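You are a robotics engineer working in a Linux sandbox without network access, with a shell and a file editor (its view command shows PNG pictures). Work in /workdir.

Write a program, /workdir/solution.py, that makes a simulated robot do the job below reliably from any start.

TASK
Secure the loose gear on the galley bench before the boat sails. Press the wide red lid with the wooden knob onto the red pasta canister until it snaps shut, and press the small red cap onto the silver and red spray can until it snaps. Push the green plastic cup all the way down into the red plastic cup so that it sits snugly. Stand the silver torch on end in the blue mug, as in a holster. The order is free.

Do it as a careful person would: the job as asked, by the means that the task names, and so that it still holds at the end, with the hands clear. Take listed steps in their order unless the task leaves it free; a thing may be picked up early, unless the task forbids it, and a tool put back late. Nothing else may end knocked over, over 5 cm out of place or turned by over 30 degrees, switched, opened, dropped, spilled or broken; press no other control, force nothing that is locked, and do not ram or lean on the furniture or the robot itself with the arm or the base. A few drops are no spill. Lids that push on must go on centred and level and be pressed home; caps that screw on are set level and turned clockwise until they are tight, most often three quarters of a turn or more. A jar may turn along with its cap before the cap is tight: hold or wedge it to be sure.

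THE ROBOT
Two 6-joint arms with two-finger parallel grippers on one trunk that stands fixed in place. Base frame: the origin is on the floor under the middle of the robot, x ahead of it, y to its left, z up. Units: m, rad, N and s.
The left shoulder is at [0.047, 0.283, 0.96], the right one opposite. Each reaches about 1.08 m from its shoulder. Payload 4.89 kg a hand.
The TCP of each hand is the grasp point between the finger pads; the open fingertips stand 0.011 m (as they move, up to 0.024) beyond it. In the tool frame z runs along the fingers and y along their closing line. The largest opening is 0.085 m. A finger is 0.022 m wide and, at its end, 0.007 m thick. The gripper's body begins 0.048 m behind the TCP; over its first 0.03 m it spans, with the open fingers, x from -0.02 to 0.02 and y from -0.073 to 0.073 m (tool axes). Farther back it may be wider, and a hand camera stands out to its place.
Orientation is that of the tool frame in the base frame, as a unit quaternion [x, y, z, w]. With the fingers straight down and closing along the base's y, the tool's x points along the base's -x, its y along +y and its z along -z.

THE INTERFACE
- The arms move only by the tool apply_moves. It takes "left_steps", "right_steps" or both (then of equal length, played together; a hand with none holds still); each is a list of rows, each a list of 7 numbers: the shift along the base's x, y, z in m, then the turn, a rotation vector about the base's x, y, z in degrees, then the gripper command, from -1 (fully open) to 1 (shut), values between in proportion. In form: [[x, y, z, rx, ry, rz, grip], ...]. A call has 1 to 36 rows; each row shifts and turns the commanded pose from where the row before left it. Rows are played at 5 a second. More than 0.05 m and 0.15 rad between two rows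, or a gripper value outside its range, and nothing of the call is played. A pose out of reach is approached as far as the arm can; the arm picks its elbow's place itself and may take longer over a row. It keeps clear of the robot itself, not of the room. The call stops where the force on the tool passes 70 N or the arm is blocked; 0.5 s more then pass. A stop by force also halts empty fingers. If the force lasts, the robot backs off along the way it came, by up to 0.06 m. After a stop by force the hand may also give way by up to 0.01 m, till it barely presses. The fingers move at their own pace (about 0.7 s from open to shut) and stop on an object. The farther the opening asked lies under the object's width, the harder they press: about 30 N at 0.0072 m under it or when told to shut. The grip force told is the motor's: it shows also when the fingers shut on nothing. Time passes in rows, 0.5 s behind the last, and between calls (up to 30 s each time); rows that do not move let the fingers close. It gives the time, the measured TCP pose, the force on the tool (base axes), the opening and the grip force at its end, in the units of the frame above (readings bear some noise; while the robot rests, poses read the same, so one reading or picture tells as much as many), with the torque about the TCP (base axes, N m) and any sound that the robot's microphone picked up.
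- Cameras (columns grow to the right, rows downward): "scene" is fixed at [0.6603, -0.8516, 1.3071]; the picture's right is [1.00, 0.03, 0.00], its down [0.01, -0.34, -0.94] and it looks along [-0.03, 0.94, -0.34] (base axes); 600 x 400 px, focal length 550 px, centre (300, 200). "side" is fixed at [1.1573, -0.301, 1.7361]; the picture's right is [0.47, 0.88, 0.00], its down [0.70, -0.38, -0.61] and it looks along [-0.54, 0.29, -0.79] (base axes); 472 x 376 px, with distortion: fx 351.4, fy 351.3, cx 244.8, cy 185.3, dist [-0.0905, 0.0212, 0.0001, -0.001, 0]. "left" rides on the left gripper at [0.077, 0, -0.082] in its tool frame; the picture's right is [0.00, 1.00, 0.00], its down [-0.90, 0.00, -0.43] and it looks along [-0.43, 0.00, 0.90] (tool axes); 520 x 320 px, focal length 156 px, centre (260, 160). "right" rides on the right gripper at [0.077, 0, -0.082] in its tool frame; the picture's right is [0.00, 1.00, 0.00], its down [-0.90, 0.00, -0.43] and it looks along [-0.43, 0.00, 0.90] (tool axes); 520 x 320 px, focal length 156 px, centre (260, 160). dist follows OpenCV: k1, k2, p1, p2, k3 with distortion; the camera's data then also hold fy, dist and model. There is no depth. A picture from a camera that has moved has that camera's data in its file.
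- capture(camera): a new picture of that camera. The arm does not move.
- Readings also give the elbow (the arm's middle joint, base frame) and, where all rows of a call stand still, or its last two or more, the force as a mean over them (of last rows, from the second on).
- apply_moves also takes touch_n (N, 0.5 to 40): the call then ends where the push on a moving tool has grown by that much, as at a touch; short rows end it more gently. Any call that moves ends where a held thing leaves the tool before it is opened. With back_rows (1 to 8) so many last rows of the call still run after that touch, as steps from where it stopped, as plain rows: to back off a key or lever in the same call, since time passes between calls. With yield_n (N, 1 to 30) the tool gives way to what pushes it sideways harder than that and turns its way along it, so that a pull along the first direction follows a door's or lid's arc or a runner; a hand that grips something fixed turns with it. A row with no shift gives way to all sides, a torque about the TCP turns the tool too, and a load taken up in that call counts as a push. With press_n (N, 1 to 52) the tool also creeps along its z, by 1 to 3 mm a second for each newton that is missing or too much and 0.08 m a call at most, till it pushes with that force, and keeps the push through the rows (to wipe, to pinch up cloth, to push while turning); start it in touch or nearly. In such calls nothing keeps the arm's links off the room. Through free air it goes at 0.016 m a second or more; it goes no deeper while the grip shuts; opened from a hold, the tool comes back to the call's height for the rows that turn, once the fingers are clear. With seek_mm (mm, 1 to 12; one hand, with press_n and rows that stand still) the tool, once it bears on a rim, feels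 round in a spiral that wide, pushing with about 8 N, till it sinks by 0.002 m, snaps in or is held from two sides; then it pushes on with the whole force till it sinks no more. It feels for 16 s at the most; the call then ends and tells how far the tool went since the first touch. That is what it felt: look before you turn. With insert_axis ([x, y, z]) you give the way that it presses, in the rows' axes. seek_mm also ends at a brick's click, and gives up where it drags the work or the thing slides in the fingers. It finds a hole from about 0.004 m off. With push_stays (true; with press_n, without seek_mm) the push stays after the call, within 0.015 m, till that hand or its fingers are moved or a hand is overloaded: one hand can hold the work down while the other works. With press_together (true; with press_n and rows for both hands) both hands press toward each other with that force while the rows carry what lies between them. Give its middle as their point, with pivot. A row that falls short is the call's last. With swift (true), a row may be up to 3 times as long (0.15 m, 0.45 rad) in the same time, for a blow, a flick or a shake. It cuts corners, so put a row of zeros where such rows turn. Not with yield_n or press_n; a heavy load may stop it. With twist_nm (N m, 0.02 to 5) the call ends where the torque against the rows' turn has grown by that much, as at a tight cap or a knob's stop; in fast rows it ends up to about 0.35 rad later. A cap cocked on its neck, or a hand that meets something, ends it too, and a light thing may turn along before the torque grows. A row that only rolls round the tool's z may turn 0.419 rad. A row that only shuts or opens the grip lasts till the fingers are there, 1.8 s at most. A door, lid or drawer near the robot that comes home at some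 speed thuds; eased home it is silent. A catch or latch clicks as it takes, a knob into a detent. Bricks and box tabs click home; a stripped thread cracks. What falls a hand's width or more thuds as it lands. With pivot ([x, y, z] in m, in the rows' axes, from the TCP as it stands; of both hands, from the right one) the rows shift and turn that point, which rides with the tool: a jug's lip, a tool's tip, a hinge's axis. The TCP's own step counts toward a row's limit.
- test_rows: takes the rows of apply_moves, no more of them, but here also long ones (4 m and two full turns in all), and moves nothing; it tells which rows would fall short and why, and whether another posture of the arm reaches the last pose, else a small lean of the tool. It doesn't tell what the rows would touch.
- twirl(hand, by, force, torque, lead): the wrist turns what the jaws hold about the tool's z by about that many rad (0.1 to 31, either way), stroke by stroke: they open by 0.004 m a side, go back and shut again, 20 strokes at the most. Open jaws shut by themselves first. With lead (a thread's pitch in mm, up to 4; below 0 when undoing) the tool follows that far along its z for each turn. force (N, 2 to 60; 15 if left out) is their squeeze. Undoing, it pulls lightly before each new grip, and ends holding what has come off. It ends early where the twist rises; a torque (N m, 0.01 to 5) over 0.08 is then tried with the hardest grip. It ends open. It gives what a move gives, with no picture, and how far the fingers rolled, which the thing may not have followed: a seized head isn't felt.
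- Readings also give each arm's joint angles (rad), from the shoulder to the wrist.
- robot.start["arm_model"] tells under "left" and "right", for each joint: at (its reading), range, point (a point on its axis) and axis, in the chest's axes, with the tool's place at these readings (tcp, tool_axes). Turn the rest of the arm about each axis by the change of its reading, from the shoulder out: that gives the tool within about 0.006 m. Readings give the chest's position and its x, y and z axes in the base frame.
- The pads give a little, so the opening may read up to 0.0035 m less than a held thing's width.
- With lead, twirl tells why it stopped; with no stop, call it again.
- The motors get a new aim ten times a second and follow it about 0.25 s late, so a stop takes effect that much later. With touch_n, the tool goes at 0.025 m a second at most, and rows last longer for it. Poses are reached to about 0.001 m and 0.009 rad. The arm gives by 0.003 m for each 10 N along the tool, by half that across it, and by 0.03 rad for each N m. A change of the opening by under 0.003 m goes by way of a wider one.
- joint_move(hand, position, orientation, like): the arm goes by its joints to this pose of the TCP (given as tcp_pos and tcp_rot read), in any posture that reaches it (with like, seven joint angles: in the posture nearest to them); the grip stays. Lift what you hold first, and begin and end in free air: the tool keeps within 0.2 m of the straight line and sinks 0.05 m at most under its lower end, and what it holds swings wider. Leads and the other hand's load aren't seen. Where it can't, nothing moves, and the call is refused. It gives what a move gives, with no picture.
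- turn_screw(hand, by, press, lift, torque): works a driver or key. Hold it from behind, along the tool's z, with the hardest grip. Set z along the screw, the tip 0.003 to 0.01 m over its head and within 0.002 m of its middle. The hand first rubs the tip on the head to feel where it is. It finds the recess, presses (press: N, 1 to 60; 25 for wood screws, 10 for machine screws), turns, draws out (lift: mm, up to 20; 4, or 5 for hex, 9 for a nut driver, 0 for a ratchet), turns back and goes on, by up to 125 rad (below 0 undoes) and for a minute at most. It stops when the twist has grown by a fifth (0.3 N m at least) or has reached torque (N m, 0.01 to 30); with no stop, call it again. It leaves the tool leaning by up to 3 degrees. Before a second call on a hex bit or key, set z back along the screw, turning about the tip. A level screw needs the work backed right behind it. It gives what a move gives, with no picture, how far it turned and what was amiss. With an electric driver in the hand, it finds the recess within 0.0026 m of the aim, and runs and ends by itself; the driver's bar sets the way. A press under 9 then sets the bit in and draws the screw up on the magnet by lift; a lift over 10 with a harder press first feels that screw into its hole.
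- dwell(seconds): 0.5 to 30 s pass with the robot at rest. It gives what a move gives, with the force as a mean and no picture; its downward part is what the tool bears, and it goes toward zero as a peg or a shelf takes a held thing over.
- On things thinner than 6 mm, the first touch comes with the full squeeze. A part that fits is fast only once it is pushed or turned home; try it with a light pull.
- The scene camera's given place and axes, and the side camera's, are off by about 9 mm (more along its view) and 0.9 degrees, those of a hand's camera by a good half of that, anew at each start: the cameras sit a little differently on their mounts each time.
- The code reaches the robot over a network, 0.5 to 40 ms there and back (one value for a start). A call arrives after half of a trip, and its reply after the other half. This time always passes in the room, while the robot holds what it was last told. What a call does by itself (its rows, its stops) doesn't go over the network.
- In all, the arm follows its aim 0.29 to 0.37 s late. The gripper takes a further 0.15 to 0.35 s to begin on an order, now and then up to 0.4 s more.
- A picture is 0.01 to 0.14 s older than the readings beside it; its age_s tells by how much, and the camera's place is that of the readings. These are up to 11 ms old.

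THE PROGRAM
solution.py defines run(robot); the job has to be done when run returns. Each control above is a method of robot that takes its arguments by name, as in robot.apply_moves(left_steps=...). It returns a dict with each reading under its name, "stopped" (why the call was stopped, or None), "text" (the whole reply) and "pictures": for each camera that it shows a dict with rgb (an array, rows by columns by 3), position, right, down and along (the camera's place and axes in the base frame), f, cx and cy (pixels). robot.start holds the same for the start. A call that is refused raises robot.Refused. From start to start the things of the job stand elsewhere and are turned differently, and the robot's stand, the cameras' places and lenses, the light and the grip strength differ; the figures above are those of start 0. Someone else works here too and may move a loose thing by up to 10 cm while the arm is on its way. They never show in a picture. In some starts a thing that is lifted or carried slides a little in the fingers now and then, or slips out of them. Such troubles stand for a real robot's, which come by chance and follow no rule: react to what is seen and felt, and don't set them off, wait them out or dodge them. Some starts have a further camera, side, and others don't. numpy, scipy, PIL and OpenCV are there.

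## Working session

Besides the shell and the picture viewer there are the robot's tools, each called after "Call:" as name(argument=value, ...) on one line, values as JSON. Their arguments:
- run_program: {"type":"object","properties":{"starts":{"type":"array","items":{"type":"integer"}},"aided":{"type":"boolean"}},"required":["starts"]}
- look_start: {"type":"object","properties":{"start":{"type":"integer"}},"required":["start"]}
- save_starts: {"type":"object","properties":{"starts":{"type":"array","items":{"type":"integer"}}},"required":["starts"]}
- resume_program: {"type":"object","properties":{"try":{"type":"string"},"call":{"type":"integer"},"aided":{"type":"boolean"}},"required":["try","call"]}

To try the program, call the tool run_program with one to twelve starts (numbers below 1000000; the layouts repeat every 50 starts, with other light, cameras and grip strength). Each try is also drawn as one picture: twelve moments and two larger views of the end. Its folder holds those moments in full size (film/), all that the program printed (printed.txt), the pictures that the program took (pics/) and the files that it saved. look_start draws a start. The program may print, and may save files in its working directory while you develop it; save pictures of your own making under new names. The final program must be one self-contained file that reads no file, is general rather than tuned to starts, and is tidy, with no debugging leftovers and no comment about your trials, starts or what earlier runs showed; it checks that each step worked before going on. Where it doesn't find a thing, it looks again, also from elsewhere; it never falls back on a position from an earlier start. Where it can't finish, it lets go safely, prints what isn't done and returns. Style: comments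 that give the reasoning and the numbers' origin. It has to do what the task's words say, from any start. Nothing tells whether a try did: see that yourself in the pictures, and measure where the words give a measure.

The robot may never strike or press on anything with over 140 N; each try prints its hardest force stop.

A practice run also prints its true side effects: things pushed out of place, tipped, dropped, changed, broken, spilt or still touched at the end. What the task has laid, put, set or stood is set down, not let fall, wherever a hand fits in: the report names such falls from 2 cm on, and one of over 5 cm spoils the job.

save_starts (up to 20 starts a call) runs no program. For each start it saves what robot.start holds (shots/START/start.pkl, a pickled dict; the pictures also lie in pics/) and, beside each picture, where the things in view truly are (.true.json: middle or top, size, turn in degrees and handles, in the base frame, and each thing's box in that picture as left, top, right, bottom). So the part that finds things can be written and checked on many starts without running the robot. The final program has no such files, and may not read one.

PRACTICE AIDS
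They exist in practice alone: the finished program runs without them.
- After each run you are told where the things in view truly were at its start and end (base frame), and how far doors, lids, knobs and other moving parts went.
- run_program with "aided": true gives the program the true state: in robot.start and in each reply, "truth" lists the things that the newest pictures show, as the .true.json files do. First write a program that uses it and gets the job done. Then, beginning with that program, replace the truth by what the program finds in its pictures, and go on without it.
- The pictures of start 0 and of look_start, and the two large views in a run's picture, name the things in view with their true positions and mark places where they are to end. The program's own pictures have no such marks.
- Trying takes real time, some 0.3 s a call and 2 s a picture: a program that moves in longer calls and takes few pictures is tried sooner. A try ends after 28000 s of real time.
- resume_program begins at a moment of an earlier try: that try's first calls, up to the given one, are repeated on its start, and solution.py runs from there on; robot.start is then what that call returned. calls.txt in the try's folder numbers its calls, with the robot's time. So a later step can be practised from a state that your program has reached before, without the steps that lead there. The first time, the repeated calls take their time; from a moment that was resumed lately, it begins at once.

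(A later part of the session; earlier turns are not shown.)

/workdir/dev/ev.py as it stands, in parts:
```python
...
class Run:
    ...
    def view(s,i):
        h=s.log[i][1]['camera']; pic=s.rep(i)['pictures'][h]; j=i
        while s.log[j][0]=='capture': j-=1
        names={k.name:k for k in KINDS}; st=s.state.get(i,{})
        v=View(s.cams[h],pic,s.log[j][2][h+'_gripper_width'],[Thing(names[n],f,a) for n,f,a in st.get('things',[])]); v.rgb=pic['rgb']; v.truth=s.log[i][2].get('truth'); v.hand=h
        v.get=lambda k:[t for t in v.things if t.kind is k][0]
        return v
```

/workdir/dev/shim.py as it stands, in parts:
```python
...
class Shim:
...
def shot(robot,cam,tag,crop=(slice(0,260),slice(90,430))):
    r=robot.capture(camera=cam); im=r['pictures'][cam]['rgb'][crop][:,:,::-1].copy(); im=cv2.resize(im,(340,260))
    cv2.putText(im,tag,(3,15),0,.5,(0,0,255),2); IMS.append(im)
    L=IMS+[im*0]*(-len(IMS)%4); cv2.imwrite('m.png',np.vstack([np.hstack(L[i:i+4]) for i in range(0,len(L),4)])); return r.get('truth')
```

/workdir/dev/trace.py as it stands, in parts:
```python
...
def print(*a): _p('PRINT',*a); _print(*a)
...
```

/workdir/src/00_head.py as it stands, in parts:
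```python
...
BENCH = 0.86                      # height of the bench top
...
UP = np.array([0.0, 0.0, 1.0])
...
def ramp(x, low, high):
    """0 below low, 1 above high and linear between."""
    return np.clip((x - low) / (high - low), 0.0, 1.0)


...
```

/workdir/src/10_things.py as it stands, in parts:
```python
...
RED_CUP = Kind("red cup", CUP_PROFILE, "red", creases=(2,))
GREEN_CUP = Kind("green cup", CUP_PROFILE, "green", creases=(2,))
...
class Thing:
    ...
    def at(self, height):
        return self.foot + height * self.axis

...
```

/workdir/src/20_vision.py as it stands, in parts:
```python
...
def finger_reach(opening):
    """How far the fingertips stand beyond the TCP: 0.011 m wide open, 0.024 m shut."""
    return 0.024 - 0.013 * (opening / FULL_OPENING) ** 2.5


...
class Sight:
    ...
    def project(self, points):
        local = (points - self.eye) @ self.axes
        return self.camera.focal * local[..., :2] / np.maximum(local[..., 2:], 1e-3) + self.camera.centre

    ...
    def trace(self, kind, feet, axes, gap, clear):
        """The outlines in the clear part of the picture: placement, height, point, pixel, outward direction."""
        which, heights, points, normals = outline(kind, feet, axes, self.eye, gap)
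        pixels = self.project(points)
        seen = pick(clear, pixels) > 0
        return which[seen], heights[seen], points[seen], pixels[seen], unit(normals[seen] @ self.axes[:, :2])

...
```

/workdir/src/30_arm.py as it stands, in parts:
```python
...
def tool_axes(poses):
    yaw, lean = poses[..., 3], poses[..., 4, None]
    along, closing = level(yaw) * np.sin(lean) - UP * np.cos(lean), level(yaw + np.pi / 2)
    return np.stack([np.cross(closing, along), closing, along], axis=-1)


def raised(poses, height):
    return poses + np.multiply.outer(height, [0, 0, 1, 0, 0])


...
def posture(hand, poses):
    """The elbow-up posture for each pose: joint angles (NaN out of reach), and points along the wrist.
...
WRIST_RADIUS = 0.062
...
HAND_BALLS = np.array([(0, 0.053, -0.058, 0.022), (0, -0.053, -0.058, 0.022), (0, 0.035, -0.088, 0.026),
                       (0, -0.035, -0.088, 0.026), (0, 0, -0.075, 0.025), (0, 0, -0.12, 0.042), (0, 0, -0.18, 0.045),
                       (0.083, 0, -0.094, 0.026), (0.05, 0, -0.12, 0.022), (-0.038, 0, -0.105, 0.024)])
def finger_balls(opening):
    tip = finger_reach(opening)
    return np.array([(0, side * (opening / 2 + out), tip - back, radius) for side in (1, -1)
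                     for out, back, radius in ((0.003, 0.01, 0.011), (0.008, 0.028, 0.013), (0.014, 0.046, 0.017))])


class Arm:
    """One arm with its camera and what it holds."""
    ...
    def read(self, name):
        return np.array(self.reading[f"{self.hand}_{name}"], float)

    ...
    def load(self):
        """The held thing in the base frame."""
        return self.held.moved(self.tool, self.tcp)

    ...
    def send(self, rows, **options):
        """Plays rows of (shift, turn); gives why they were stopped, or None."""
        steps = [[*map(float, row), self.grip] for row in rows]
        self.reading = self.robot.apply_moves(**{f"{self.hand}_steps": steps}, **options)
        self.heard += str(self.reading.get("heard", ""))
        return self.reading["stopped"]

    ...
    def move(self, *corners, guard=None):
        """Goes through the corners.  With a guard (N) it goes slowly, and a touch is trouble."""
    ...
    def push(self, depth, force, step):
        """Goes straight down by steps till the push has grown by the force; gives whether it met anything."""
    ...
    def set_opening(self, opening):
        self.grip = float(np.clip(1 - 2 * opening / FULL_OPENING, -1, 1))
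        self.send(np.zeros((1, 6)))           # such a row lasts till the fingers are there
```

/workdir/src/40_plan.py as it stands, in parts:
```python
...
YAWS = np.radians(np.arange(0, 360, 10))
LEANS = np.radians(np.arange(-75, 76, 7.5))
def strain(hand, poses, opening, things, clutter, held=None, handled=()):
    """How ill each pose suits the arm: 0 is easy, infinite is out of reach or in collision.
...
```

```bash
cd /workdir && cat dev/trace.py tr.sh exp.sh dev/shim.py show.py dev/ev.py dev/sub.py; ls runs; cat solution.py | tail -60
```

```text
# ======== development only ========
import pickle as _pk, time as _tm, traceback as _tb, functools as _ft
np.set_printoptions(precision=1,suppress=True,linewidth=200)
class _Log:
    def __init__(s,robot):
        s.r=robot; s.start=robot.start; s.Refused=robot.Refused; s.log=[('start',{},s.pack(robot.start))]; s.truth=[]; s.clock=0
    def pack(s,rep):
        rep=dict(rep)
        if rep.get('pictures'): rep['pictures']={c:{**p,'rgb':cv2.imencode('.png',p['rgb'])[1]} for c,p in rep['pictures'].items() if c in HANDS}
        return rep
    def __getattr__(s,name):
        def f(**kw):
            rep=getattr(s.r,name)(**kw); s.log.append((name,kw,s.pack(rep)))
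            if 'clock' in rep: s.clock=rep['clock']
            if name=='capture': s.truth=rep.get('truth') or []
            if name=='apply_moves' and (rep['stopped'] or rep.get('heard') or 'touch_n' in kw and kw['touch_n']!=4):
                h='left' if 'left_steps' in kw else 'right'
                _p('move',h,kw.get('touch_n'),'z %.4f'%rep[h+'_tcp_pos'][2],'F',rep[h+'_wrist_force'],'w',rep[h+'_gripper_width'],str(rep['stopped'])[:60],rep.get('heard',''))
            return rep
        return f
_R=None; _OUT=[]
def _p(*a): _OUT.append('%3d %5.1f '%(len(_R.log)-1,_R.clock)+' '.join(map(str,a)))
def _true(kind,near):
    best=None
    for t in _R.truth:
        n=t['name']
        ok={LID:n=='lid' and max(t['size'])>.1 and t['size'][0]<.12,CAP:n=='lid' and abs(t['size'][0]-.066)<.003,CAN:n=='penetrating oil can',CANISTER:n=='canister',TORCH:n=='torch',MUG:n=='mug blue',RED_CUP:n=='plastic cup',GREEN_CUP:n=='plastic cup'}[kind]
        if ok:
            c=np.array(t['centre'] if 'centre' in t else t['top'])
            if best is None or np.linalg.norm(c-near)<np.linalg.norm(best[0]-near): best=c,t.get('tilt')
    return best
def _err(th):
    t=_true(th.kind,th.middle)
    return '%s at %s'%(th.kind.name,(th.middle*1000).round())+(' err %s tilt %.1f/%s'%((th.middle-t[0])*1000,np.degrees(np.arccos(min(th.axis[2],1))),t[1]) if t else '')
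def _wrap(name,after):
    f=getattr(Galley,name)
    def g(self,*a,**k):
        r=f(self,*a,**k); after(self,r,*a); return r
    setattr(Galley,name,g)
_fit=fit; _LAST=[0]
_FITS=[None]
def fit(*a,**k):
    r=_fit(*a,**k); _LAST.append(r[0][1] if r else 0); _FITS[0]=r; return r
_cov=covering
def covering(*a):
    r=_cov(*a); _p('  covering %.2f'%r); return r
_best=best_of
def best_of(c,*a,**k):
    r=_best(c,*a,**k); _p('  best_of',r[0] and _err(r[0]),r[0] and r[0].axis,'%.2f'%r[1]); return r
_wrap('survey',lambda s,r:_p('cams',*[a.camera.error*1000 for a in s.arms]))
_wrap('confirm',lambda s,r,k,v:_p('confirm',_err(s.things[k]),'n',len(v.shows(s.things[k])[0]),'sup %.2f'%_LAST[-2]))
_wrap('measure_load',lambda s,r,j,a,v:_p('load',_err(a.load),'held',a.held.foot*1000,'seen',(_FITS[0][0][0].middle-a.load.middle)@a.tool*1000,'%.1f'%np.degrees(np.cross(a.load.axis,_FITS[0][0][0].axis)@a.tool[:,1]),'sup %.2f'%_LAST[-1],'w',a.opening))
def _before(name,fn):
    f=getattr(Galley,name)
    def g(self,*a,**k):
        fn(self,*a); return f(self,*a,**k)
    setattr(Galley,name,g)
_before('take',lambda s,j,a,g:_p('TAKE',j.kind.name,a.hand,g[:3]*1000,np.degrees(g[3:])))
_before('set_down',lambda s,j,a,g:_p('SETDOWN',g.middle*1000,g.axis))
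_before('press',lambda s,j:_p('PRESS'))
_before('let_go',lambda s,j,a,t:_p('letgo',a.tcp*1000,np.degrees(a.pose[3:]),'foot-goal',(a.load.foot-t.foot)*1000,'f',a.read('grasp_force')))
_wrap('inspect',lambda s,r,j:_p('inspect',r,j.kind in s.things and (s.things[j.kind].foot-s.things[j.target].at(j.seat))*1000))
_STATE={}
def _st(s,v,a): _STATE[len(_R.log)-1]=dict(hand=a.hand,err=a.camera.error.copy(),opening=a.opening,held=a.held and a.held.kind.name,clutter=None,things=[(t.kind.name,t.foot,t.axis) for t in v.things])
_wrap('look',_st)
_print=print
def print(*a): _p('PRINT',*a); _print(*a)
_run=run
def run(robot):
    global _R
    _R=_Log(robot); t=_tm.process_time()
    try: _run(_R)
    except Exception: _p(_tb.format_exc()); _print(_tb.format_exc())
    finally:
        import resource; _p('cpu %.0f rss %d'%(_tm.process_time()-t,resource.getrusage(resource.RUSAGE_SELF).ru_maxrss/1000))
        _pk.dump((_R.log,_STATE),open('log.pkl','wb')); open('trace.txt','w').write('\n'.join(_OUT)+'\n')
#!/bin/bash
# tr.sh START from to
f=$(ls -d /workdir/runs/*_start$1 | tail -1)/trace.txt; [ -n "$4" ] && f=/workdir/runs/$4_start$1/trace.txt
awk -v a=${2:-0} -v b=${3:-9999} '$1+0>=a && $1+0<=b' $f | sed -E 's/stopped in row ([0-9]+) \((left|right) hand\): the /r\1 /; s/force on the tool ch.*/touch/; s/Beginning again: //; s/; the commanded.*//; s/ +/ /g; s/\[ /[/g; s/\. / /g; s/\.\]/]/g; s/canister lid/lid/; s/spray can cap/cap/; s/pasta //' | cut -c1-170
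#!/bin/bash
cd /workdir; cat src/*.py dev/shim.py - > solution.py

# ======== experiment ========
np.set_printoptions(precision=3,suppress=True,linewidth=200)
class Shim:
    def __init__(s,robot):
        s.r=robot; s.Refused=robot.Refused; s.start=dict(robot.dwell(seconds=0.5)); s.start['pictures']={h:robot.capture(camera=h)['pictures'][h] for h in HANDS}
    def __getattr__(s,n): return getattr(s.r,n)
IMS=[]
def shot(robot,cam,tag,crop=(slice(0,260),slice(90,430))):
    r=robot.capture(camera=cam); im=r['pictures'][cam]['rgb'][crop][:,:,::-1].copy(); im=cv2.resize(im,(340,260))
    cv2.putText(im,tag,(3,15),0,.5,(0,0,255),2); IMS.append(im)
    L=IMS+[im*0]*(-len(IMS)%4); cv2.imwrite('m.png',np.vstack([np.hstack(L[i:i+4]) for i in range(0,len(L),4)])); return r.get('truth')
exec(open('/workdir/dev/ev.py').read())
ims=[]
for a in sys.argv[1:]:
    d,calls=a.split(':'); R=Run(d)
    for c in calls.split(','):
        v=R.view(int(c)); im=draw(v,v.things,1.2); cv2.putText(im,d+':'+c,(5,20),0,.6,(255,255,0),2); ims.append(im)
N=3 if len(ims)>4 else 2
while len(ims)%N and len(ims)>1: ims.append(ims[0]*0)
cv2.imwrite('/workdir/v/c.png',np.vstack([np.hstack(ims[i:i+N]) for i in range(0,len(ims),N)]))
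import sys,glob,pickle,time,copy,warnings,numpy as np
exec(''.join(open(f).read() for f in sorted(glob.glob('/workdir/src/*.py'))))
np.set_printoptions(precision=2,suppress=True,linewidth=200)
sys.path.insert(0,'/workdir/dev'); import vis0
K=dict(green=GREEN_CUP,canister=CANISTER,lid=LID,mug=MUG,red=RED_CUP,cap=CAP,can=CAN,torch=TORCH)
def truth_things(T): return {k:laid(TORCH,p,p[2]+np.pi) if k=='torch' else Thing(K[k],np.append(p[:2],BENCH),UP) for k,p in T.items()}
def load(d):
    V0,T=vis0.load(d); L=pickle.load(open(d+'/log.pkl','rb')); M={}; things=[]
    def mk(e):
        h=e['cam'];r=e['read']
        if h not in M: M[h]=Camera(e['pic'],np.array(r[h+'_tcp_pos']),Rotation.from_quat(r[h+'_tcp_rot']).as_matrix())
        v=View(M[h],e['pic'],r[h+'_gripper_width'],things); v.tag=e['tag']; v.hand=h; v.rgb=e['pic']['rgb']; return v
    return [mk(e) for e in L],truth_things(T),M
def draw(v,things,sc=2,mask=False):
    im=v.rgb[:,:,::-1].copy()
    if mask: im[v.clear()==0,0]=150
    im=cv2.resize(im,None,fx=sc,fy=sc,interpolation=cv2.INTER_CUBIC)
    for t in things:
        P,uv,out=v.shows(t)
        for u in uv[::2]: cv2.circle(im,tuple(np.round((u+.5)*sc-.5).astype(int)),1,(0,255,0),-1)
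    return im
class Run:
    def __init__(s,d):
        d=sorted(glob.glob('/workdir/runs/'+d+'*'))[-1]; s.log=pickle.load(open(d+'/log.pkl','rb')); s.state={}
        if isinstance(s.log,tuple): s.log,s.state=s.log
        r=s.rep(0); s.cams={h:Camera(r['pictures'][h],np.array(r[h+'_tcp_pos']),Rotation.from_quat(r[h+'_tcp_rot']).as_matrix()) for h in HANDS}
        if s.state:
            for st in s.state.values(): s.cams[st['hand']].error=st['err'].copy()
    def rep(s,i):
        r=dict(s.log[i][2])
        if r.get('pictures'): r['pictures']={c:{**p,'rgb':cv2.imdecode(p['rgb'],1)} for c,p in r['pictures'].items()}
        return r
    def view(s,i):
        h=s.log[i][1]['camera']; pic=s.rep(i)['pictures'][h]; j=i
        while s.log[j][0]=='capture': j-=1
        names={k.name:k for k in KINDS}; st=s.state.get(i,{})
        v=View(s.cams[h],pic,s.log[j][2][h+'_gripper_width'],[Thing(names[n],f,a) for n,f,a in st.get('things',[])]); v.rgb=pic['rgb']; v.truth=s.log[i][2].get('truth'); v.hand=h
        v.get=lambda k:[t for t in v.things if t.kind is k][0]
        return v
def sub(f,a,b):
    import glob
    f=glob.glob('/workdir/src/%s*'%f)[0] if f[0].isdigit() else '/workdir/'+f
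    s=open(f).read(); assert s.count(a)==1,(f,a,s.count(a)); open(f,'w').write(s.replace(a,b))
004_start3
005_start3
006_start3
007_start3
008_start4
009_start10
009_start18
009_start35
009_start5
010_start3
011_start3
012_start3
014_start107
015_start107
016_start112
016_start120
016_start121
016_start124
016_start135
016_start144
017_start124
018_start124
019_start124
        reading = self.robot.dwell(seconds=1.0)
        for arm in self.arms:
            arm.reading = reading
            if arm.held and abs(arm.opening - job.width) > 0.012:
                self.lost[job.kind], arm.held = arm.load.middle, None
            if arm.held is None and arm.grip > 0.9:
                arm.set_opening(job.opening)
            self.rise(arm, arm.safe_height)

    def finish(self, job):
        """Works at a job till it is done or plainly can't be; gives whether it is."""
        for attempt in range(6):
            try:
                if attempt:
                    self.recover(job)
                if self.do(job):
                    return True
            except (Trouble, self.robot.Refused) as trouble:
                print(f"Beginning again: {trouble}.")
        for _ in range(2):
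            with suppress(Trouble, self.robot.Refused):
                self.recover(job)
                if self.holder:
                    self.put_back(job, self.holder)
        return False


def run(robot):
    galley = Galley(robot)
    galley.survey()
    for job in JOBS:
        if not galley.finish(job):
            print(f"Not done: {job.text}.")
    for arm in galley.arms:
        galley.park(arm)

# ======== experiment ========
np.set_printoptions(precision=3,suppress=True,linewidth=200)
class Shim:
    def __init__(s,robot):
        s.r=robot; s.Refused=robot.Refused; s.start=dict(robot.dwell(seconds=0.5)); s.start['pictures']={h:robot.capture(camera=h)['pictures'][h] for h in HANDS}
    def __getattr__(s,n): return getattr(s.r,n)
IMS=[]
def shot(robot,cam,tag,crop=(slice(0,260),slice(90,430))):
    r=robot.capture(camera=cam); im=r['pictures'][cam]['rgb'][crop][:,:,::-1].copy(); im=cv2.resize(im,(340,260))
    cv2.putText(im,tag,(3,15),0,.5,(0,0,255),2); IMS.append(im)
    L=IMS+[im*0]*(-len(IMS)%4); cv2.imwrite('m.png',np.vstack([np.hstack(L[i:i+4]) for i in range(0,len(L),4)])); return r.get('truth')
def run(robot):
    robot=Shim(robot); L,R=Arm(robot,'left'),Arm(robot,'right'); L.grip=1.0
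    R.set_opening(0)
    p=np.array([0.815,0.155,0.88,0.7,0.7])
    R.move(np.array([0.55,-0.3,1.2,0.3,0.2]),raised(p-[.06,.05,0,0,0],0.2),raised(p-[.06,.05,0,0,0],0.05),raised(p,0.02))
    print('pin',R.push(0.05,3,0.002),R.tcp)
    R.send([[0,0,-0.002,0,0,0]]*4+[[0]*6]*4); print(R.read('wrist_force'),R.tcp)
    shot(robot,'left','pinned')
    L.send([[0.0,0.0,0.006,0,0,0]]*4)
    for i in range(15):
        L.send([[0.0,0.0,0.002,0,0,0]]*2+[[0]*6]*4); print(i,L.tcp,L.read('wrist_force'),L.opening,L.reading['right_wrist_force'],L.reading['stopped'],L.heard)
        if i%3==2: shot(robot,'left','up %d'%(4*i+28))
    shot(robot,'right','end')
```

View /workdir/runs/019_start124/m.png

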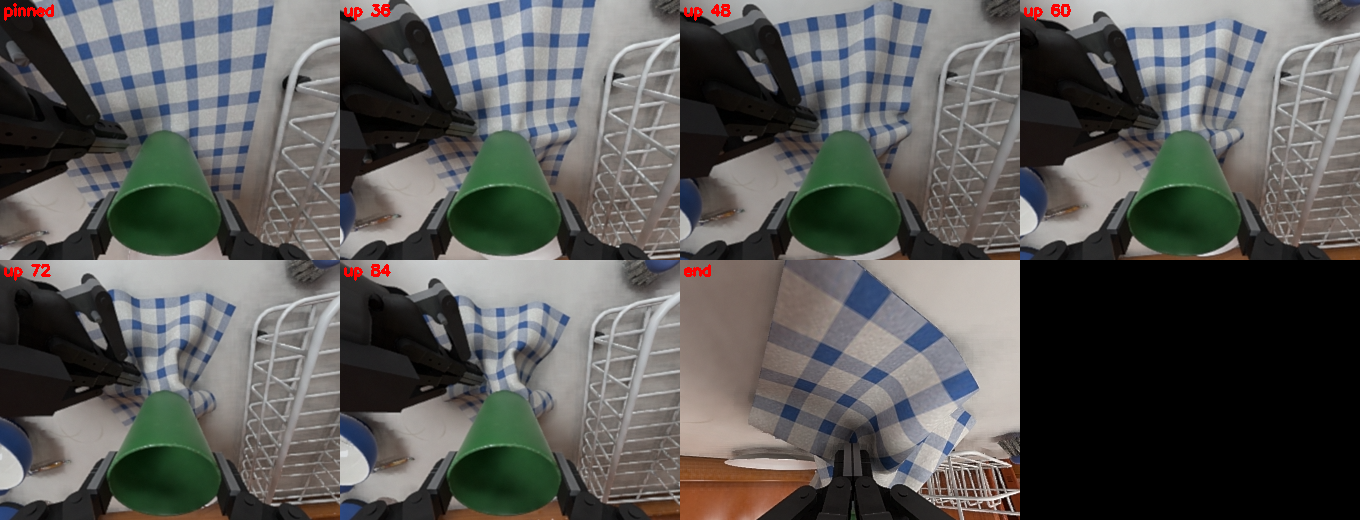

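```bash
cd /workdir && ls shots | tr '\n' ' '; ls shots/7 shots/7/pics; ls runs/016_start124 runs/016_start124/film; python3 - <<'E'
import json,glob
for s in range(50):
    T={}
    for f in glob.glob(f'shots/{s}/pics/*.true.json'):
        d=json.load(open(f))
        L=d if isinstance(d,list) else d.get('things',d)
        for t in L:
            T[(t['name'],str(t.get('centre',t.get('top'))))]=t
    if s==7: print([ {k:v for k,v in t.items() if k!='box'} for t in T.values() if 'cloth' in t['name'] or 'towel' in t['name'] or 'cup' in t['name']])
    print(s,[(t['name'][:7],t.get('centre',t.get('top')),t.get('tilt'),t['size'] if 'cup' not in t['name'] else '') for t in T.values() if 'cloth' in t['name'] or 'towel' in t['name'] or 'cup' in t['name']])
E
```

```text
0 1 10 11 12 13 14 15 16 17 18 19 2 20 21 22 23 24 25 26 27 28 29 3 30 31 32 33 34 35 36 37 38 39 4 40 41 42 43 44 45 46 47 48 49 5 6 7 8 9 shots/7:
pics
start.pkl

shots/7/pics:
000_left.json
000_left.png
000_left.true.json
000_right.json
000_right.png
000_right.true.json
000_scene.json
000_scene.png
000_scene.true.json
000_side.json
000_side.png
000_side.true.json
runs/016_start124:
calls.txt
film
film.png
log.pkl
pics
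printed.txt
solution.py
trace.txt

runs/016_start124/film:
00_0s.png
01_34s.png
02_93s.png
03_137s.png
04_172s.png
05_215s.png
06_276s.png
07_347s.png
08_437s.png
09_624s.png
10_771s.png
11_933s.png
0 [('plastic', [0.903, 0.277, 0.911], 0, '')]
1 [('plastic', [0.833, 0.12, 0.911], 1, '')]
2 [('plastic', [0.935, 0.165, 0.911], 0, '')]
3 [('plastic', [0.873, 0.219, 0.911], 0, ''), ('plastic', [0.813, -0.027, 0.91], 0, '')]
4 [('plastic', [0.834, 0.265, 0.911], 0, ''), ('plastic', [0.707, 0.099, 0.91], 0, '')]
5 [('plastic', [0.769, -0.185, 0.91], 0, ''), ('plastic', [0.75, -0.054, 0.91], 0, '')]
6 [('plastic', [0.803, 0.288, 0.911], 1, '')]
[{'name': 'plastic cup', 'centre': [0.907, 0.169, 0.911], 'size': [0.074, 0.072, 0.1], 'yaw': -100.0, 'tilt': 0, 'foot_top_z': [0.861, 0.961]}, {'name': 'plastic cup', 'centre': [0.701, -0.112, 0.91], 'size': [0.074, 0.072, 0.1], 'yaw': 137.0, 'tilt': 0, 'foot_top_z': [0.86, 0.96]}, {'name': 'dish cloth', 'centre': [0.84, 0.181, 0.862], 'corners': [[0.959, 0.067, 0.861], [0.959, 0.291, 0.861], [0.723, 0.3, 0.863], [0.723, 0.064, 0.861]], 'top_z': 0.881}]Traceback (most recent call last):
  File "<stdin>", line 10, in <module>
KeyError: 'size'
```

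```bash
cd /workdir && python3 - <<'E'
import json,glob
for s in range(50):
    T={}
    for f in glob.glob(f'shots/{s}/pics/*.true.json'):
        d=json.load(open(f))
        L=d if isinstance(d,list) else d.get('things',d)
        for t in L:
            T[(t['name'],str(t.get('centre',t.get('top'))))]=t
    print(s,[(t['centre'],t['tilt'],t['foot_top_z'][0]) for t in T.values() if 'cup' in t['name']],[(t['centre'],t['top_z']) for t in T.values() if 'cloth' in t['name']])
E
```

```text
0 [([0.903, 0.277, 0.911], 0, 0.861)] []
1 [([0.833, 0.12, 0.911], 1, 0.861)] []
2 [([0.935, 0.165, 0.911], 0, 0.861)] []
3 [([0.873, 0.219, 0.911], 0, 0.861), ([0.813, -0.027, 0.91], 0, 0.86)] []
4 [([0.834, 0.265, 0.911], 0, 0.861), ([0.707, 0.099, 0.91], 0, 0.86)] []
5 [([0.769, -0.185, 0.91], 0, 0.86), ([0.75, -0.054, 0.91], 0, 0.86)] []
6 [([0.803, 0.288, 0.911], 1, 0.861)] []
7 [([0.907, 0.169, 0.911], 0, 0.861), ([0.701, -0.112, 0.91], 0, 0.86)] [([0.84, 0.181, 0.862], 0.881)]
8 [([0.952, 0.1, 0.911], 1, 0.861)] []
9 [([0.79, 0.276, 0.911], 1, 0.86)] []
10 [([0.741, 0.104, 0.911], 1, 0.86)] [([0.84, 0.181, 0.862], 0.881)]
11 [([0.784, 0.166, 0.911], 0, 0.861), ([0.743, -0.062, 0.91], 0, 0.86)] []
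12 [([0.904, 0.285, 0.911], 0, 0.861)] []
13 [([0.786, 0.258, 0.911], 0, 0.861), ([0.76, 0.074, 0.91], 0, 0.86)] [([0.84, 0.281, 0.862], 0.881)]
14 [([0.782, 0.233, 0.911], 1, 0.861)] []
15 [([0.898, 0.212, 0.911], 0, 0.861), ([0.763, -0.042, 0.91], 0, 0.86)] []
16 [([0.904, 0.216, 0.911], 0, 0.861)] []
17 [([0.866, 0.188, 0.911], 0, 0.861), ([0.738, -0.108, 0.91], 0, 0.86)] []
18 [([0.808, 0.219, 0.911], 0, 0.861)] []
19 [([0.776, 0.144, 0.911], 1, 0.861)] []
20 [([0.773, 0.029, 0.91], 0, 0.86)] []
21 [([0.863, 0.104, 0.911], 2, 0.859), ([0.706, -0.054, 0.91], 0, 0.86)] []
22 [([0.84, 0.209, 0.911], 0, 0.861), ([0.73, -0.13, 0.91], 0, 0.86)] []
23 [([0.813, 0.142, 0.911], 2, 0.859), ([0.76, -0.01, 0.91], 0, 0.86)] []
24 [([0.865, 0.201, 0.911], 1, 0.86)] []
25 [([0.788, 0.293, 0.911], 1, 0.861)] []
26 [([0.772, 0.202, 0.911], 2, 0.86), ([0.761, -0.041, 0.91], 0, 0.86)] []
27 [([0.886, 0.191, 0.911], 1, 0.861)] []
28 [([0.836, 0.169, 0.911], 0, 0.861)] []
29 [([0.782, 0.169, 0.911], 0, 0.861), ([0.752, -0.114, 0.91], 0, 0.86)] []
30 [([0.919, 0.104, 0.911], 0, 0.861), ([0.757, -0.018, 0.91], 0, 0.86)] []
31 [([0.766, 0.212, 0.911], 3, 0.859)] []
32 [([0.846, 0.252, 0.911], 1, 0.86)] []
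33 [([0.887, 0.022, 0.91], 0, 0.86)] []
34 [([0.841, 0.128, 0.911], 1, 0.86), ([0.762, -0.009, 0.91], 0, 0.86)] []
35 [([1.002, 0.187, 0.911], 0, 0.861)] []
36 [([0.948, 0.085, 0.91], 0, 0.86), ([0.792, 0.055, 0.91], 0, 0.86)] []
37 [([0.788, 0.23, 0.911], 0, 0.861), ([0.741, -0.136, 0.91], 0, 0.86)] [([0.84, 0.181, 0.862], 0.881)]
38 [([0.81, 0.198, 0.911], 1, 0.861), ([0.803, -0.001, 0.91], 0, 0.86)] []
39 [([0.931, 0.128, 0.91], 0, 0.86), ([0.871, -0.189, 0.91], 0, 0.86)] []
40 [([0.765, 0.319, 0.911], 3, 0.859)] []
41 [([0.812, 0.135, 0.911], 1, 0.861), ([0.764, 0.006, 0.91], 0, 0.86)] []
42 [([0.841, 0.255, 0.911], 0, 0.861)] []
43 [([0.852, 0.118, 0.911], 1, 0.861), ([0.821, -0.08, 0.91], 0, 0.86)] []
44 [([0.916, 0.229, 0.911], 0, 0.861), ([0.761, -0.053, 0.91], 0, 0.86)] []
45 [([0.925, 0.111, 0.911], 1, 0.861), ([0.738, -0.101, 0.91], 0, 0.86)] []
46 [([0.789, 0.122, 0.911], 1, 0.861)] []
47 [([0.882, 0.099, 0.911], 2, 0.86), ([0.756, 0.053, 0.91], 0, 0.86)] []
48 [([0.805, 0.18, 0.911], 0, 0.861)] []
49 [([0.872, 0.239, 0.911], 0, 0.861)] []
```

```bash
cd /workdir && ./tr.sh 124 70 110 016; ./tr.sh 144 68 100 016; ./tr.sh 107 70 100 014
```

```text
 75 180.6 best_of cap at [542 155 1014] err [1.1 -0.3 0.6] tilt 1.5/0 [0 -0 1] 0.80
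 75 180.6 covering 0.96
 75 180.6 inspect True [-0.3 -0.2 0.7]
 75 180.6 TAKE green cup left [866.4 200.9 952 ] [350 7.5]
 78 185.8 confirm green cup at [866 201 910] err [1.3 -0.4 -1 ] tilt 0.0/1 n 158 sup 0.92
 80 189.1 confirm green cup at [866 201 910] err [1.4 -0.4 -1 ] tilt 0.0/1 n 160 sup 0.92
 82 192.1 confirm green cup at [867 201 910] err [1.6 -0.5 -1 ] tilt 0.0/1 n 146 sup 0.81
 85 195.9 load green cup at [866 200 910] err [1.4 -0.4 0 ] tilt 0.0/1 held [11.4 0 91.8] seen [0.6 -0.6 -0.5] 0.7 sup 0.91 w 0.0726
 88 201.0 load green cup at [780 58 1050] err [1.7 -0.7 -0.3] tilt 0.1/1 held [11.4 0 91.8] seen [0.6 -0.4 -0.7] 0.9 sup 0.94 w 0.0726
 88 201.0 confirm red cup at [720 -46 910] err [0.9 0.5 -0 ] tilt 0.0/0 n 164 sup 0.90
 90 203.8 load green cup at [721 -46 1036] err [2.1 0.1 -0.1] tilt 0.1/1 held [11.4 0 91.8] seen [1 -0.7 -1.1] 1.1 sup 0.91 w 0.0726
 90 203.8 confirm red cup at [720 -46 910] err [0.8 0.3 -0 ] tilt 0.0/0 n 125 sup 0.51
 94 211.6 move left 4 z 1.0175 F [-0.7, 0.5, -1.9] w 0.0726 r14 touch
 95 215.2 move left 12 z 1.0078 F [0.3, -0.2, 4.2] w 0.0726 r15 touch
 95 215.2 letgo [719.2 -46.4 1007.8] [-30 7.7] foot-goal [0.3 -1.1 10.8] f 32.3
101 223.1 best_of green cup at [734 -51 958] err [16 -4.4 -10.3] tilt 2.7/0 [-0 0 1] 0.28
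101 223.1 inspect False False
 69 170.6 best_of cap at [563 201 1014] err [-0.4 0.4 0.6] tilt 1.2/0 [0 0 1] 0.85
 69 170.6 covering 0.96
 69 170.6 inspect True [-0.9 -0.3 0.7]
 69 170.6 TAKE green cup left [916.8 229.5 952 ] [0 15]
 72 176.4 confirm green cup at [916 229 910] err [0.1 0.1 -1 ] tilt 0.0/0 n 160 sup 0.94
 74 179.8 confirm green cup at [916 229 910] err [0.1 0.1 -1 ] tilt 0.0/0 n 160 sup 0.94
 76 182.8 confirm green cup at [916 229 910] err [-0 -0 -1] tilt 0.0/0 n 140 sup 0.81
 79 186.7 load green cup at [916 228 910] err [-0 0.2 -1 ] tilt 0.1/0 held [24 0 89.7] seen [0.8 0.3 -1.5] 0.9 sup 1.00 w 0.0723
 82 192.3 load green cup at [797 7 1050] err [0.6 -0.8 -0.5] tilt 0.3/0 held [24 0 89.7] seen [1.2 0.4 -2.4] 1.0 sup 1.00 w 0.0723
 82 192.3 confirm red cup at [761 -53 910] err [-0.2 0.3 -0 ] tilt 0.0/0 n 160 sup 0.92
 84 194.9 load green cup at [761 -52 1036] err [-0.1 0.1 -0.3] tilt 0.3/0 held [24 0 89.7] seen [1.4 0.6 -2.2] 1.1 sup 1.00 w 0.0723
 84 194.9 confirm red cup at [761 -53 910] err [-0.2 0.3 0 ] tilt 0.0/0 n 127 sup 0.56
 86 200.4 move left 4 z 1.0126 F [-0.9, -0.1, -0.6] w 0.0723 r16 touch
 87 204.0 move left 12 z 1.0027 F [0.1, -0.5, 1.1] w 0.0723 r15 touch
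 87 204.0 letgo [761.2 -53 1002.7] [-20.2 15 ] foot-goal [0.3 -0.7 5.4] f 35.8
 93 212.9 best_of green cup at [760 -53 960] err [-0.6 0.3 -2.9] tilt 0.5/0 [-0 -0 1] 0.31
 93 212.9 covering 0.80
 93 212.9 inspect False [-0.2 0.4 5.6]
 96 217.7 PRESS
 99 221.5 confirm red cup at [761 -53 910] err [0.1 -0.7 -0 ] tilt 0.0/0 n 108 sup 0.78
 72 179.4 best_of cap at [551 179 1013] err [-0.9 -0 0.2] tilt 0.9/0 [0 -0 1] 0.82
 72 179.4 covering 0.96
 72 179.4 inspect True [-0.7 -0.3 0.2]
 72 179.4 TAKE green cup left [907.5 169.7 952 ] [350 15]
 75 184.9 confirm green cup at [907 169 910] err [-0.4 0.2 -1 ] tilt 0.0/0 n 158 sup 0.94
 77 188.3 confirm green cup at [906 169 910] err [-0.5 0.2 -1 ] tilt 0.0/0 n 160 sup 0.97
 79 191.3 confirm green cup at [906 169 910] err [-1 0.2 -1 ] tilt 0.0/0 n 141 sup 0.68
 82 195.0 load green cup at [906 170 910] err [-0.8 0.9 -1 ] tilt 0.3/1 held [24.8 -0 87.9] seen [0.3 -0.1 -1.6] 0.5 sup 0.99 w 0.0733
 85 200.9 load green cup at [763 -76 1049] err [-1 0.7 -0.6] tilt 0.4/1 held [24.8 -0 87.9] seen [0.2 -0.1 -1.6] 0.5 sup 0.99 w 0.0733
 85 200.9 confirm red cup at [700 -111 910] err [-0.5 0.6 -0 ] tilt 0.0/0 n 156 sup 0.90
 87 203.4 load green cup at [700 -110 1035] err [-1 0.7 -1.2] tilt 0.3/0 held [24.8 -0 87.9] seen [0.6 -0.3 -1.8] 0.7 sup 0.99 w 0.0733
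 87 203.4 confirm red cup at [700 -111 910] err [-0.6 0.6 -0 ] tilt 0.0/0 n 123 sup 0.80
 91 209.8 move left 4 z 1.0479 F [0.2, -0.5, 0.0] w 0.0733 r6 touch
 91 209.8 PRINT the green cup met the red cup too early.
 96 216.9 load green cup at [761 -76 1050] err [0.1 0.5 -0.7] tilt 0.3/1 held [24.8 -0 87.9] seen [0.6 -0.6 -1.7] 0.9 sup 0.99 w 0.0733
 96 216.9 confirm red cup at [700 -111 910] err [-0.6 0.7 -0 ] tilt 0.0/0 n 156 sup 0.93
 98 219.6 load green cup at [700 -111 1035] err [-0.6 -0.1 -1.4] tilt 0.2/1 held [24.8 -0 87.9] seen [1 -0.2 -2.2] 1.2 sup 0.98 w 0.0733
 98 219.6 confirm red cup at [700 -111 910] err [-0.6 0.7 -0 ] tilt 0.0/0 n 124 sup 0.84
```

```bash
cd /workdir && cat > /tmp/s1.py <<'E'
exec(open('/workdir/dev/ev.py').read())
ims=[]
import re,os
for d in ['016_start124','016_start144','014_start107','016_start121','016_start135','016_start112','004_start3','009_start10','009_start18','008_start4']:
    try: tr=open(f'/workdir/runs/{d}/trace.txt').read()
    except: print('no',d); continue
    calls=[int(l.split()[0]) for l in tr.split('\n') if 'confirm green' in l][:3]
    print(d,calls)
    if not calls: continue
    R=Run(d)
    for c in calls[:2]:
        v=R.view(c)
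        try: g=v.get(GREEN_CUP)
        except: continue
        p=v.project(g.at(0.06)).astype(int)
        im=cv2.getRectSubPix(v.rgb[:,:,::-1].copy(),(130,130),(float(p[0]),float(p[1])))
        im=cv2.resize(im,(300,300),interpolation=cv2.INTER_CUBIC); cv2.putText(im,d[4:]+':%d'%c,(3,15),0,.5,(0,0,255),2); ims.append(im)
while len(ims)%6: ims.append(ims[0]*0)
cv2.imwrite('/workdir/v/c.png',np.vstack([np.hstack(ims[i:i+6]) for i in range(0,len(ims),6)]))
E
python3 /tmp/s1.py
```

```text
016_start124 [78, 80, 82]
016_start144 [72, 74, 76]
014_start107 [75, 77, 79]
016_start121 [74, 76, 78]
016_start135 [120, 122, 124]
016_start112 [120, 122, 129]
no 004_start3
no 009_start10
no 009_start18
no 008_start4
```

View /workdir/v/c.png

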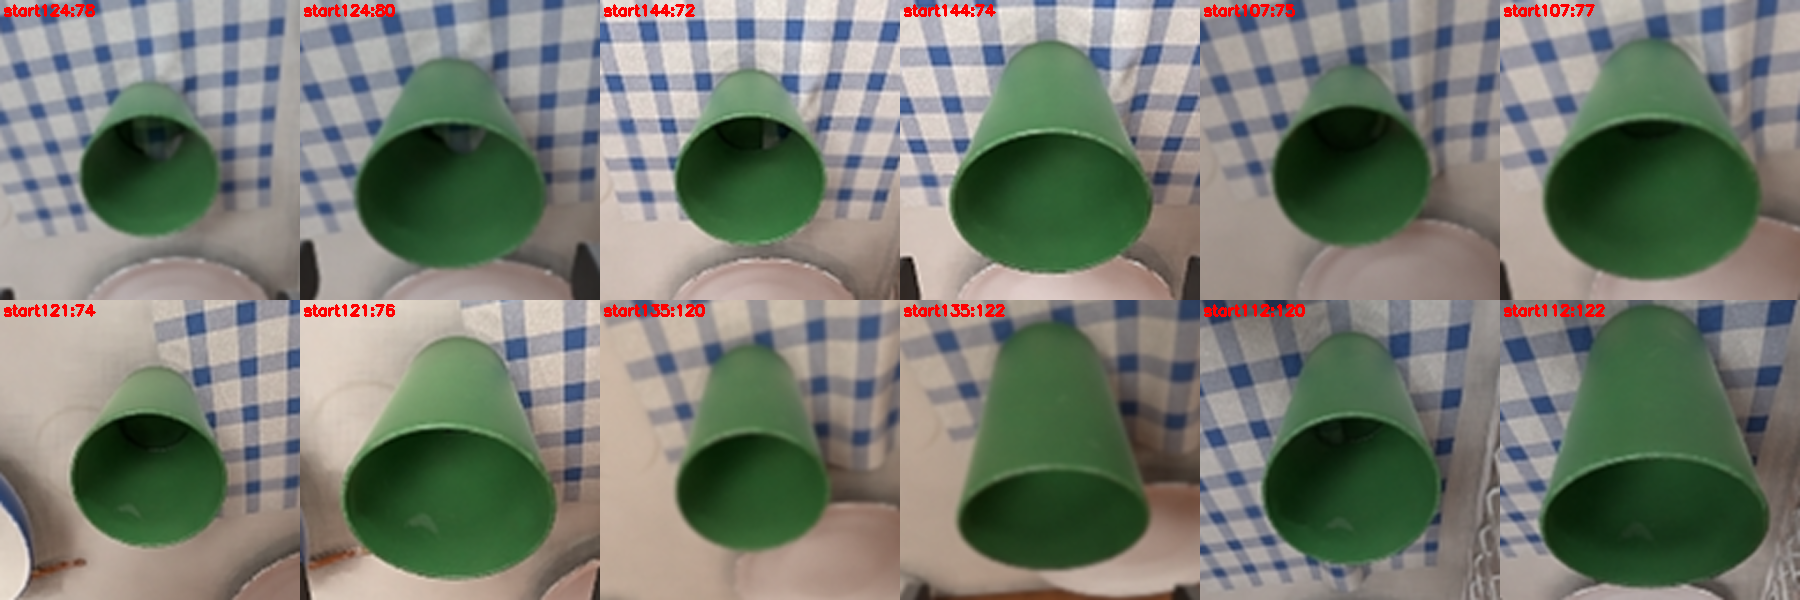

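```bash
cd /workdir && cat >> dev/shim.py <<'E'
def balls_of(arm,poses,opening):
    b=np.vstack([HAND_BALLS,finger_balls(opening)]); _,w=posture(arm.hand,poses)
    c=np.concatenate([w,poses[:,None,:3]+b[:,:3]@tool_axes(poses).transpose(0,2,1)],axis=1)
    return c,np.append([WRIST_RADIUS]*4,b[:,3])
def pin_pose(R,L,spot,things,op=0.0):
    poses=np.array([(*spot,BENCH,y,l) for y,l in product(YAWS,LEANS)]); T=tool_axes(poses)
    poses[:,:3]-=finger_reach(op)*T[...,2]+0.011*np.sign(poses[:,4:].round(3))*T[...,0]
    cost=0
    for lift in (0,.04,.08):
        P=raised(poses,lift); cost=cost+strain(R.hand,P,op,things,None)
        c,r=balls_of(R,P,op)
        for up in (0,.05):
            c2,r2=balls_of(L,raised(L.pose,up)[None],L.opening)
            gap=(np.linalg.norm(c[:,:,None]-c2[0],axis=-1)-r[:,None]-r2).min(axis=(1,2))
            cost=cost+np.where(gap>.005,3*ramp(gap,.05,0)**2,np.inf)
    cost+=.5*poses[:,4]**2
    i=cost.argmin(); print('pin pose',poses[i],np.degrees(poses[i,3:]),cost[i]); return poses[i]
def std(k,x,y): return Thing(k,np.array([x,y,BENCH]),UP)
def do_pin(R,p,force=15):
    R.set_opening(0); back=-tool_axes(p)[:,2]; q=p.copy(); q[:3]+=back*.12+[0,0,.02]; q2=q.copy(); q2[2]=1.17; q2[:2]+=back[:2]*.1
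    R.move(np.array([0.5,-0.35,1.22,*p[3:]]),q2,q,raised(p,0.02))
    print('pin',R.push(0.04,3,0.002),R.tcp-p[:3])
    R.send([[0,0,-force*.0006/4,0,0,0]]*4+[[0]*6]*4); print(R.read('wrist_force'),R.tcp-p[:3])
E
./tr.sh 124 0 30 016 | grep -E "best_of" | head -12; ./tr.sh 144 0 30 016 | grep -E "best_of" | head -12;  ./tr.sh 107 0 30 014 | grep -E "best_of" | head -12
./exp.sh <<'E'
def run(robot):
    robot=Shim(robot); L,R=Arm(robot,'left'),Arm(robot,'right'); L.grip=1.0
    things=[std(GREEN_CUP,.866,.2),std(RED_CUP,.72,-.046)]
    p=pin_pose(R,L,(0.866,0.105),things)
    do_pin(R,p,20)
    shot(robot,'left','pinned')
    L.send([[0.0,0.0,0.002,0,0,0]]*3)
    for i in range(16):
        L.send([[0.0,0.002,0.001,0,0,0]]*2+[[0]*6]*3); print(i,L.tcp,L.read('wrist_force'),L.read('ft_torque'),L.opening,L.reading['right_wrist_force'],L.reading['stopped'],L.heard)
        if i%3==2: shot(robot,'left','y %d'%(4*i+4))
    L.send([[0.0,0.0,0.01,0,0,0]]*4,touch_n=5)
    shot(robot,'left','up')
    shot(robot,'right','end')
E
```

```text
 22 57.8 best_of green cup at [867 201 910] err [1.5 -0.1 -1 ] tilt 0.0/1 [0 0 1] 0.73
 22 57.8 best_of canister at [733 -219 928] err [0.2 0.6 0.5] tilt 0.0/0 [0 0 1] 0.69
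 22 57.8 best_of lid at [590 -410 882] err [-0.5 0.4 -0.5] tilt 0.0/0 [0 0 1] 0.88
 22 57.8 best_of blue mug at [550 -206 899] err [-1.3 0.6 35 ] tilt 0.0/None [0 0 1] 0.55
 22 57.8 best_of blue mug at [981 -270 901] err [430.3 -63.5 37.2] tilt 88.0/None [0.7 -0.7 0 ] 0.32
 22 57.8 best_of blue mug at [1003 -260 899] err [452 -53.1 35 ] tilt 180.0/None [0 0 -1] 0.30
 22 57.8 best_of red cup at [720 -45 910] err [0.7 0.5 0 ] tilt 0.0/0 [0 0 1] 0.72
 22 57.8 best_of cap at [611 330 883] [0 0 1] 0.81
 22 57.8 best_of spray can at [542 155 940] err [0.9 0.2 -0.5] tilt 0.0/0 [0 0 1] 0.64
 22 57.8 best_of torch at [533 8 879] err [3.3 0.6 -3 ] tilt 93.4/0 [-0.1 1 -0.1] 0.57
 22 57.8 best_of torch at [866 661 943] err [335.9 653.8 61 ] tilt 0.0/0 [0 0 1] 0.43
 22 57.8 best_of torch at [565 -203 933] err [35.4 -210.1 51.4] tilt 28.7/0 [0.3 -0.3 0.9] 0.21
 22 58.0 best_of green cup at [917 229 910] err [0.9 0.5 -1 ] tilt 0.0/0 [0 0 1] 0.76
 22 58.0 best_of canister at [790 -220 928] err [0.6 -0.3 0.5] tilt 0.0/0 [0 0 1] 0.75
 22 58.0 best_of lid at [640 -361 882] err [-0.1 -0.7 -0.5] tilt 0.0/0 [0 0 1] 0.89
 22 58.0 best_of blue mug at [562 -186 899] err [-0.8 -0.3 35 ] tilt 0.0/None [0 0 1] 0.52
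 22 58.0 best_of blue mug at [1043 -222 901] err [480.3 -36 37.2] tilt 88.0/None [1 0.1 0 ] 0.29
 22 58.0 best_of blue mug at [1054 -210 899] err [490.7 -24.4 35 ] tilt 180.0/None [0 0 -1] 0.30
 22 58.0 best_of red cup at [761 -53 910] err [0.4 -0 -0 ] tilt 0.0/0 [0 0 1] 0.73
 22 58.0 best_of cap at [660 380 883] [0 0 1] 0.85
 22 58.0 best_of spray can at [563 201 940] err [-0.1 0.3 -0.5] tilt 0.0/0 [0 0 1] 0.67
 22 58.0 best_of torch at [657 2 879] err [3.8 -1.2 -3 ] tilt 93.4/0 [0.1 -1 -0.1] 0.59
 22 58.5 best_of green cup at [908 170 910] err [0.6 0.7 -1 ] tilt 0.0/0 [0 0 1] 0.73
 22 58.5 best_of canister at [813 -264 928] err [0.8 -0.3 0.5] tilt 0.0/0 [0 0 1] 0.78
 22 58.5 best_of lid at [590 -410 882] err [0 -0.5 -0.5] tilt 0.0/0 [0 0 1] 0.88
 22 58.5 best_of blue mug at [525 -232 899] err [-0.6 -0.1 35 ] tilt 0.0/None [0 0 1] 0.49
 22 58.5 best_of blue mug at [995 -268 901] err [468.8 -36.3 37.2] tilt 88.0/None [1 0 0] 0.16
 22 58.5 best_of blue mug at [607 346 899] err [81.4 577.9 35 ] tilt 180.0/None [0 0 -1] 0.21
 22 58.5 best_of red cup at [701 -112 910] err [0.5 -0 0 ] tilt 0.0/0 [0 0 1] 0.72
 22 58.5 best_of cap at [610 330 883] [0 0 1] 0.78
 22 58.5 best_of spray can at [552 180 940] err [0.1 0.5 -0.5] tilt 0.0/0 [0 0 1] 0.66
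 22 58.5 best_of torch at [500 16 879] err [3.7 2.5 -3 ] tilt 93.4/0 [0.3 1 -0.1] 0.60
```

Call:
resume_program(try="016_start124", call=85, aided=true)

```text
start 124: the program ran to its end; ended at 242 s after 34 calls; force stops 0; side effects: beaker is still touched; canister/cap is still touched; picture: runs/020_start124/film.png
truly, at the start (base frame, m): canister middle [0.733, -0.22, 0.927], turned -108.0 degrees; penetrating oil can middle [0.541, 0.155, 0.941], turned -93.0 degrees; plastic cup middle [0.865, 0.201, 0.911], turned -39.0 degrees; spare beaker top [0.719, -0.046, 0.864], turned 158.0 degrees; torch middle [0.53, 0.007, 0.882], turned -89.0 degrees; mug blue top [0.551, -0.207, 0.864], turned -95.0 degrees; enamel mug middle [0.55, -0.222, 0.9], turned -95.0 degrees; lid middle [0.61, 0.33, 0.883], turned -90.0 degrees; lid middle [0.59, -0.41, 0.882], turned -90.0 degrees; plastic cup middle [0.719, -0.046, 0.91], turned 158.0 degrees
truly, at the end (base frame, m): canister middle [0.73, -0.219, 0.927], turned -108.0 degrees; penetrating oil can middle [0.541, 0.155, 0.941], turned -93.0 degrees; plastic cup middle [0.864, 0.264, 0.988], turned -39.0 degrees; torch middle [0.53, 0.007, 0.882], turned -89.0 degrees; dish cloth middle [0.848, 0.248, 0.893]; plastic cup middle [0.719, -0.046, 0.91], turned 158.0 degrees; cereal bowl middle [0.9, -0.11, 0.894], turned -90.0 degrees; side plate middle [1.087, 0.19, 0.87], turned -90.0 degrees; teaspoon middle [0.995, -0.1, 0.867], turned -85.0 degrees; dish brush middle [0.735, 0.47, 0.88], turned -88.0 degrees; dish rack middle [0.984, 0.47, 0.923], turned -1.0 degrees; enamel mug middle [1.14, -0.085, 0.9], turned -170.0 degrees; lid middle [0.541, 0.155, 1.013], turned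 -110.0 degrees; lid middle [0.73, -0.219, 1.003], turned -68.0 degrees; water bottle middle [1.14, -0.185, 0.966], turned -90.0 degrees; funnel middle [1.015, -0.28, 0.922], turned -90.0 degrees
truly, parts that move: top drawer unit drawer slides from 0 (shut) to 475 (open) mm: 0 at the start, 0 to 0 on the way, 0 at the end; second drawer unit drawer slides from 0 (shut) to 475 (open) mm: 0 at the start, 0 to 0 on the way, 0 at the end
pin pose [0.865 0.099 0.886 1.396 0.654] [80.  37.5] 1.8153271996535023
pin True [ 0.005 -0.002  0.033]
[-0.1  1.1  0.2] [ 0.006 -0.002  0.035]
0 [0.865 0.203 0.96 ] [-0.6  0.4 -0.6] [-0.04  0.01 -0.04] 0.0724 [0.7, 0.2, 0.2] None 
1 [0.865 0.207 0.961] [-0.4 -0.8 -0.7] [-0.04  0.    0.  ] 0.0724 [-0.2, -0.8, -0.3] None 
2 [0.865 0.212 0.963] [-0.2  1.1 -0.4] [0.03 0.   0.02] 0.0724 [0.1, 0.2, -0.3] None 
3 [0.865 0.215 0.966] [-0.4  0.  -1.2] [-0.03  0.02 -0.02] 0.0724 [0.0, -0.3, -0.4] None 
4 [0.865 0.219 0.968] [ 0.3 -0.7 -1.2] [-0.04  0.    0.  ] 0.0724 [0.3, 0.3, 0.0] None 
5 [0.865 0.223 0.971] [ 0.1 -0.8  0.1] [0.02 0.   0.01] 0.0724 [0.2, 0.2, -0.6] None 
6 [0.865 0.228 0.973] [-0.5  0.1 -0.9] [ 0.   -0.01  0.  ] 0.0724 [-0.5, 0.2, 0.6] None 
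7 [0.864 0.231 0.974] [0.2 0.5 0.3] [-0.04  0.    0.  ] 0.0724 [0.1, 0.3, 1.2] None 
8 [0.864 0.235 0.977] [ 0.4  0.8 -0.6] [ 0.    0.01 -0.01] 0.0724 [-0.8, -0.4, -0.2] None 
9 [0.864 0.239 0.978] [ 0.2 -0.4 -0.1] [ 0.01  0.04 -0.01] 0.0724 [0.3, -0.6, 0.8] None 
10 [0.865 0.243 0.98 ] [ 0.6  0.  -0.4] [ 0.03 -0.01  0.03] 0.0724 [1.1, 0.1, 0.0] None 
11 [0.865 0.247 0.981] [-1.1 -0.9 -0.3] [-0.02 -0.03  0.01] 0.0724 [-1.1, -0.6, 0.1] None 
12 [0.865 0.252 0.983] [-0.1  1.1 -0.7] [-0.01  0.01  0.  ] 0.0724 [1.0, 0.1, 0.1] None 
13 [0.865 0.256 0.985] [ 1.3 -2.6 -0.7] [-0.03  0.01 -0.03] 0.0724 [0.6, -0.3, -0.3] None 
14 [0.864 0.258 0.987] [-0.8 -4.7 -1.8] [-0.09 -0.03  0.03] 0.0724 [-1.3, 0.5, 0.3] None 
15 [0.864 0.262 0.99 ] [-1.2 -4.8 -0.1] [-0.07  0.03  0.05] 0.0724 [0.0, 0.5, 0.6] None
```

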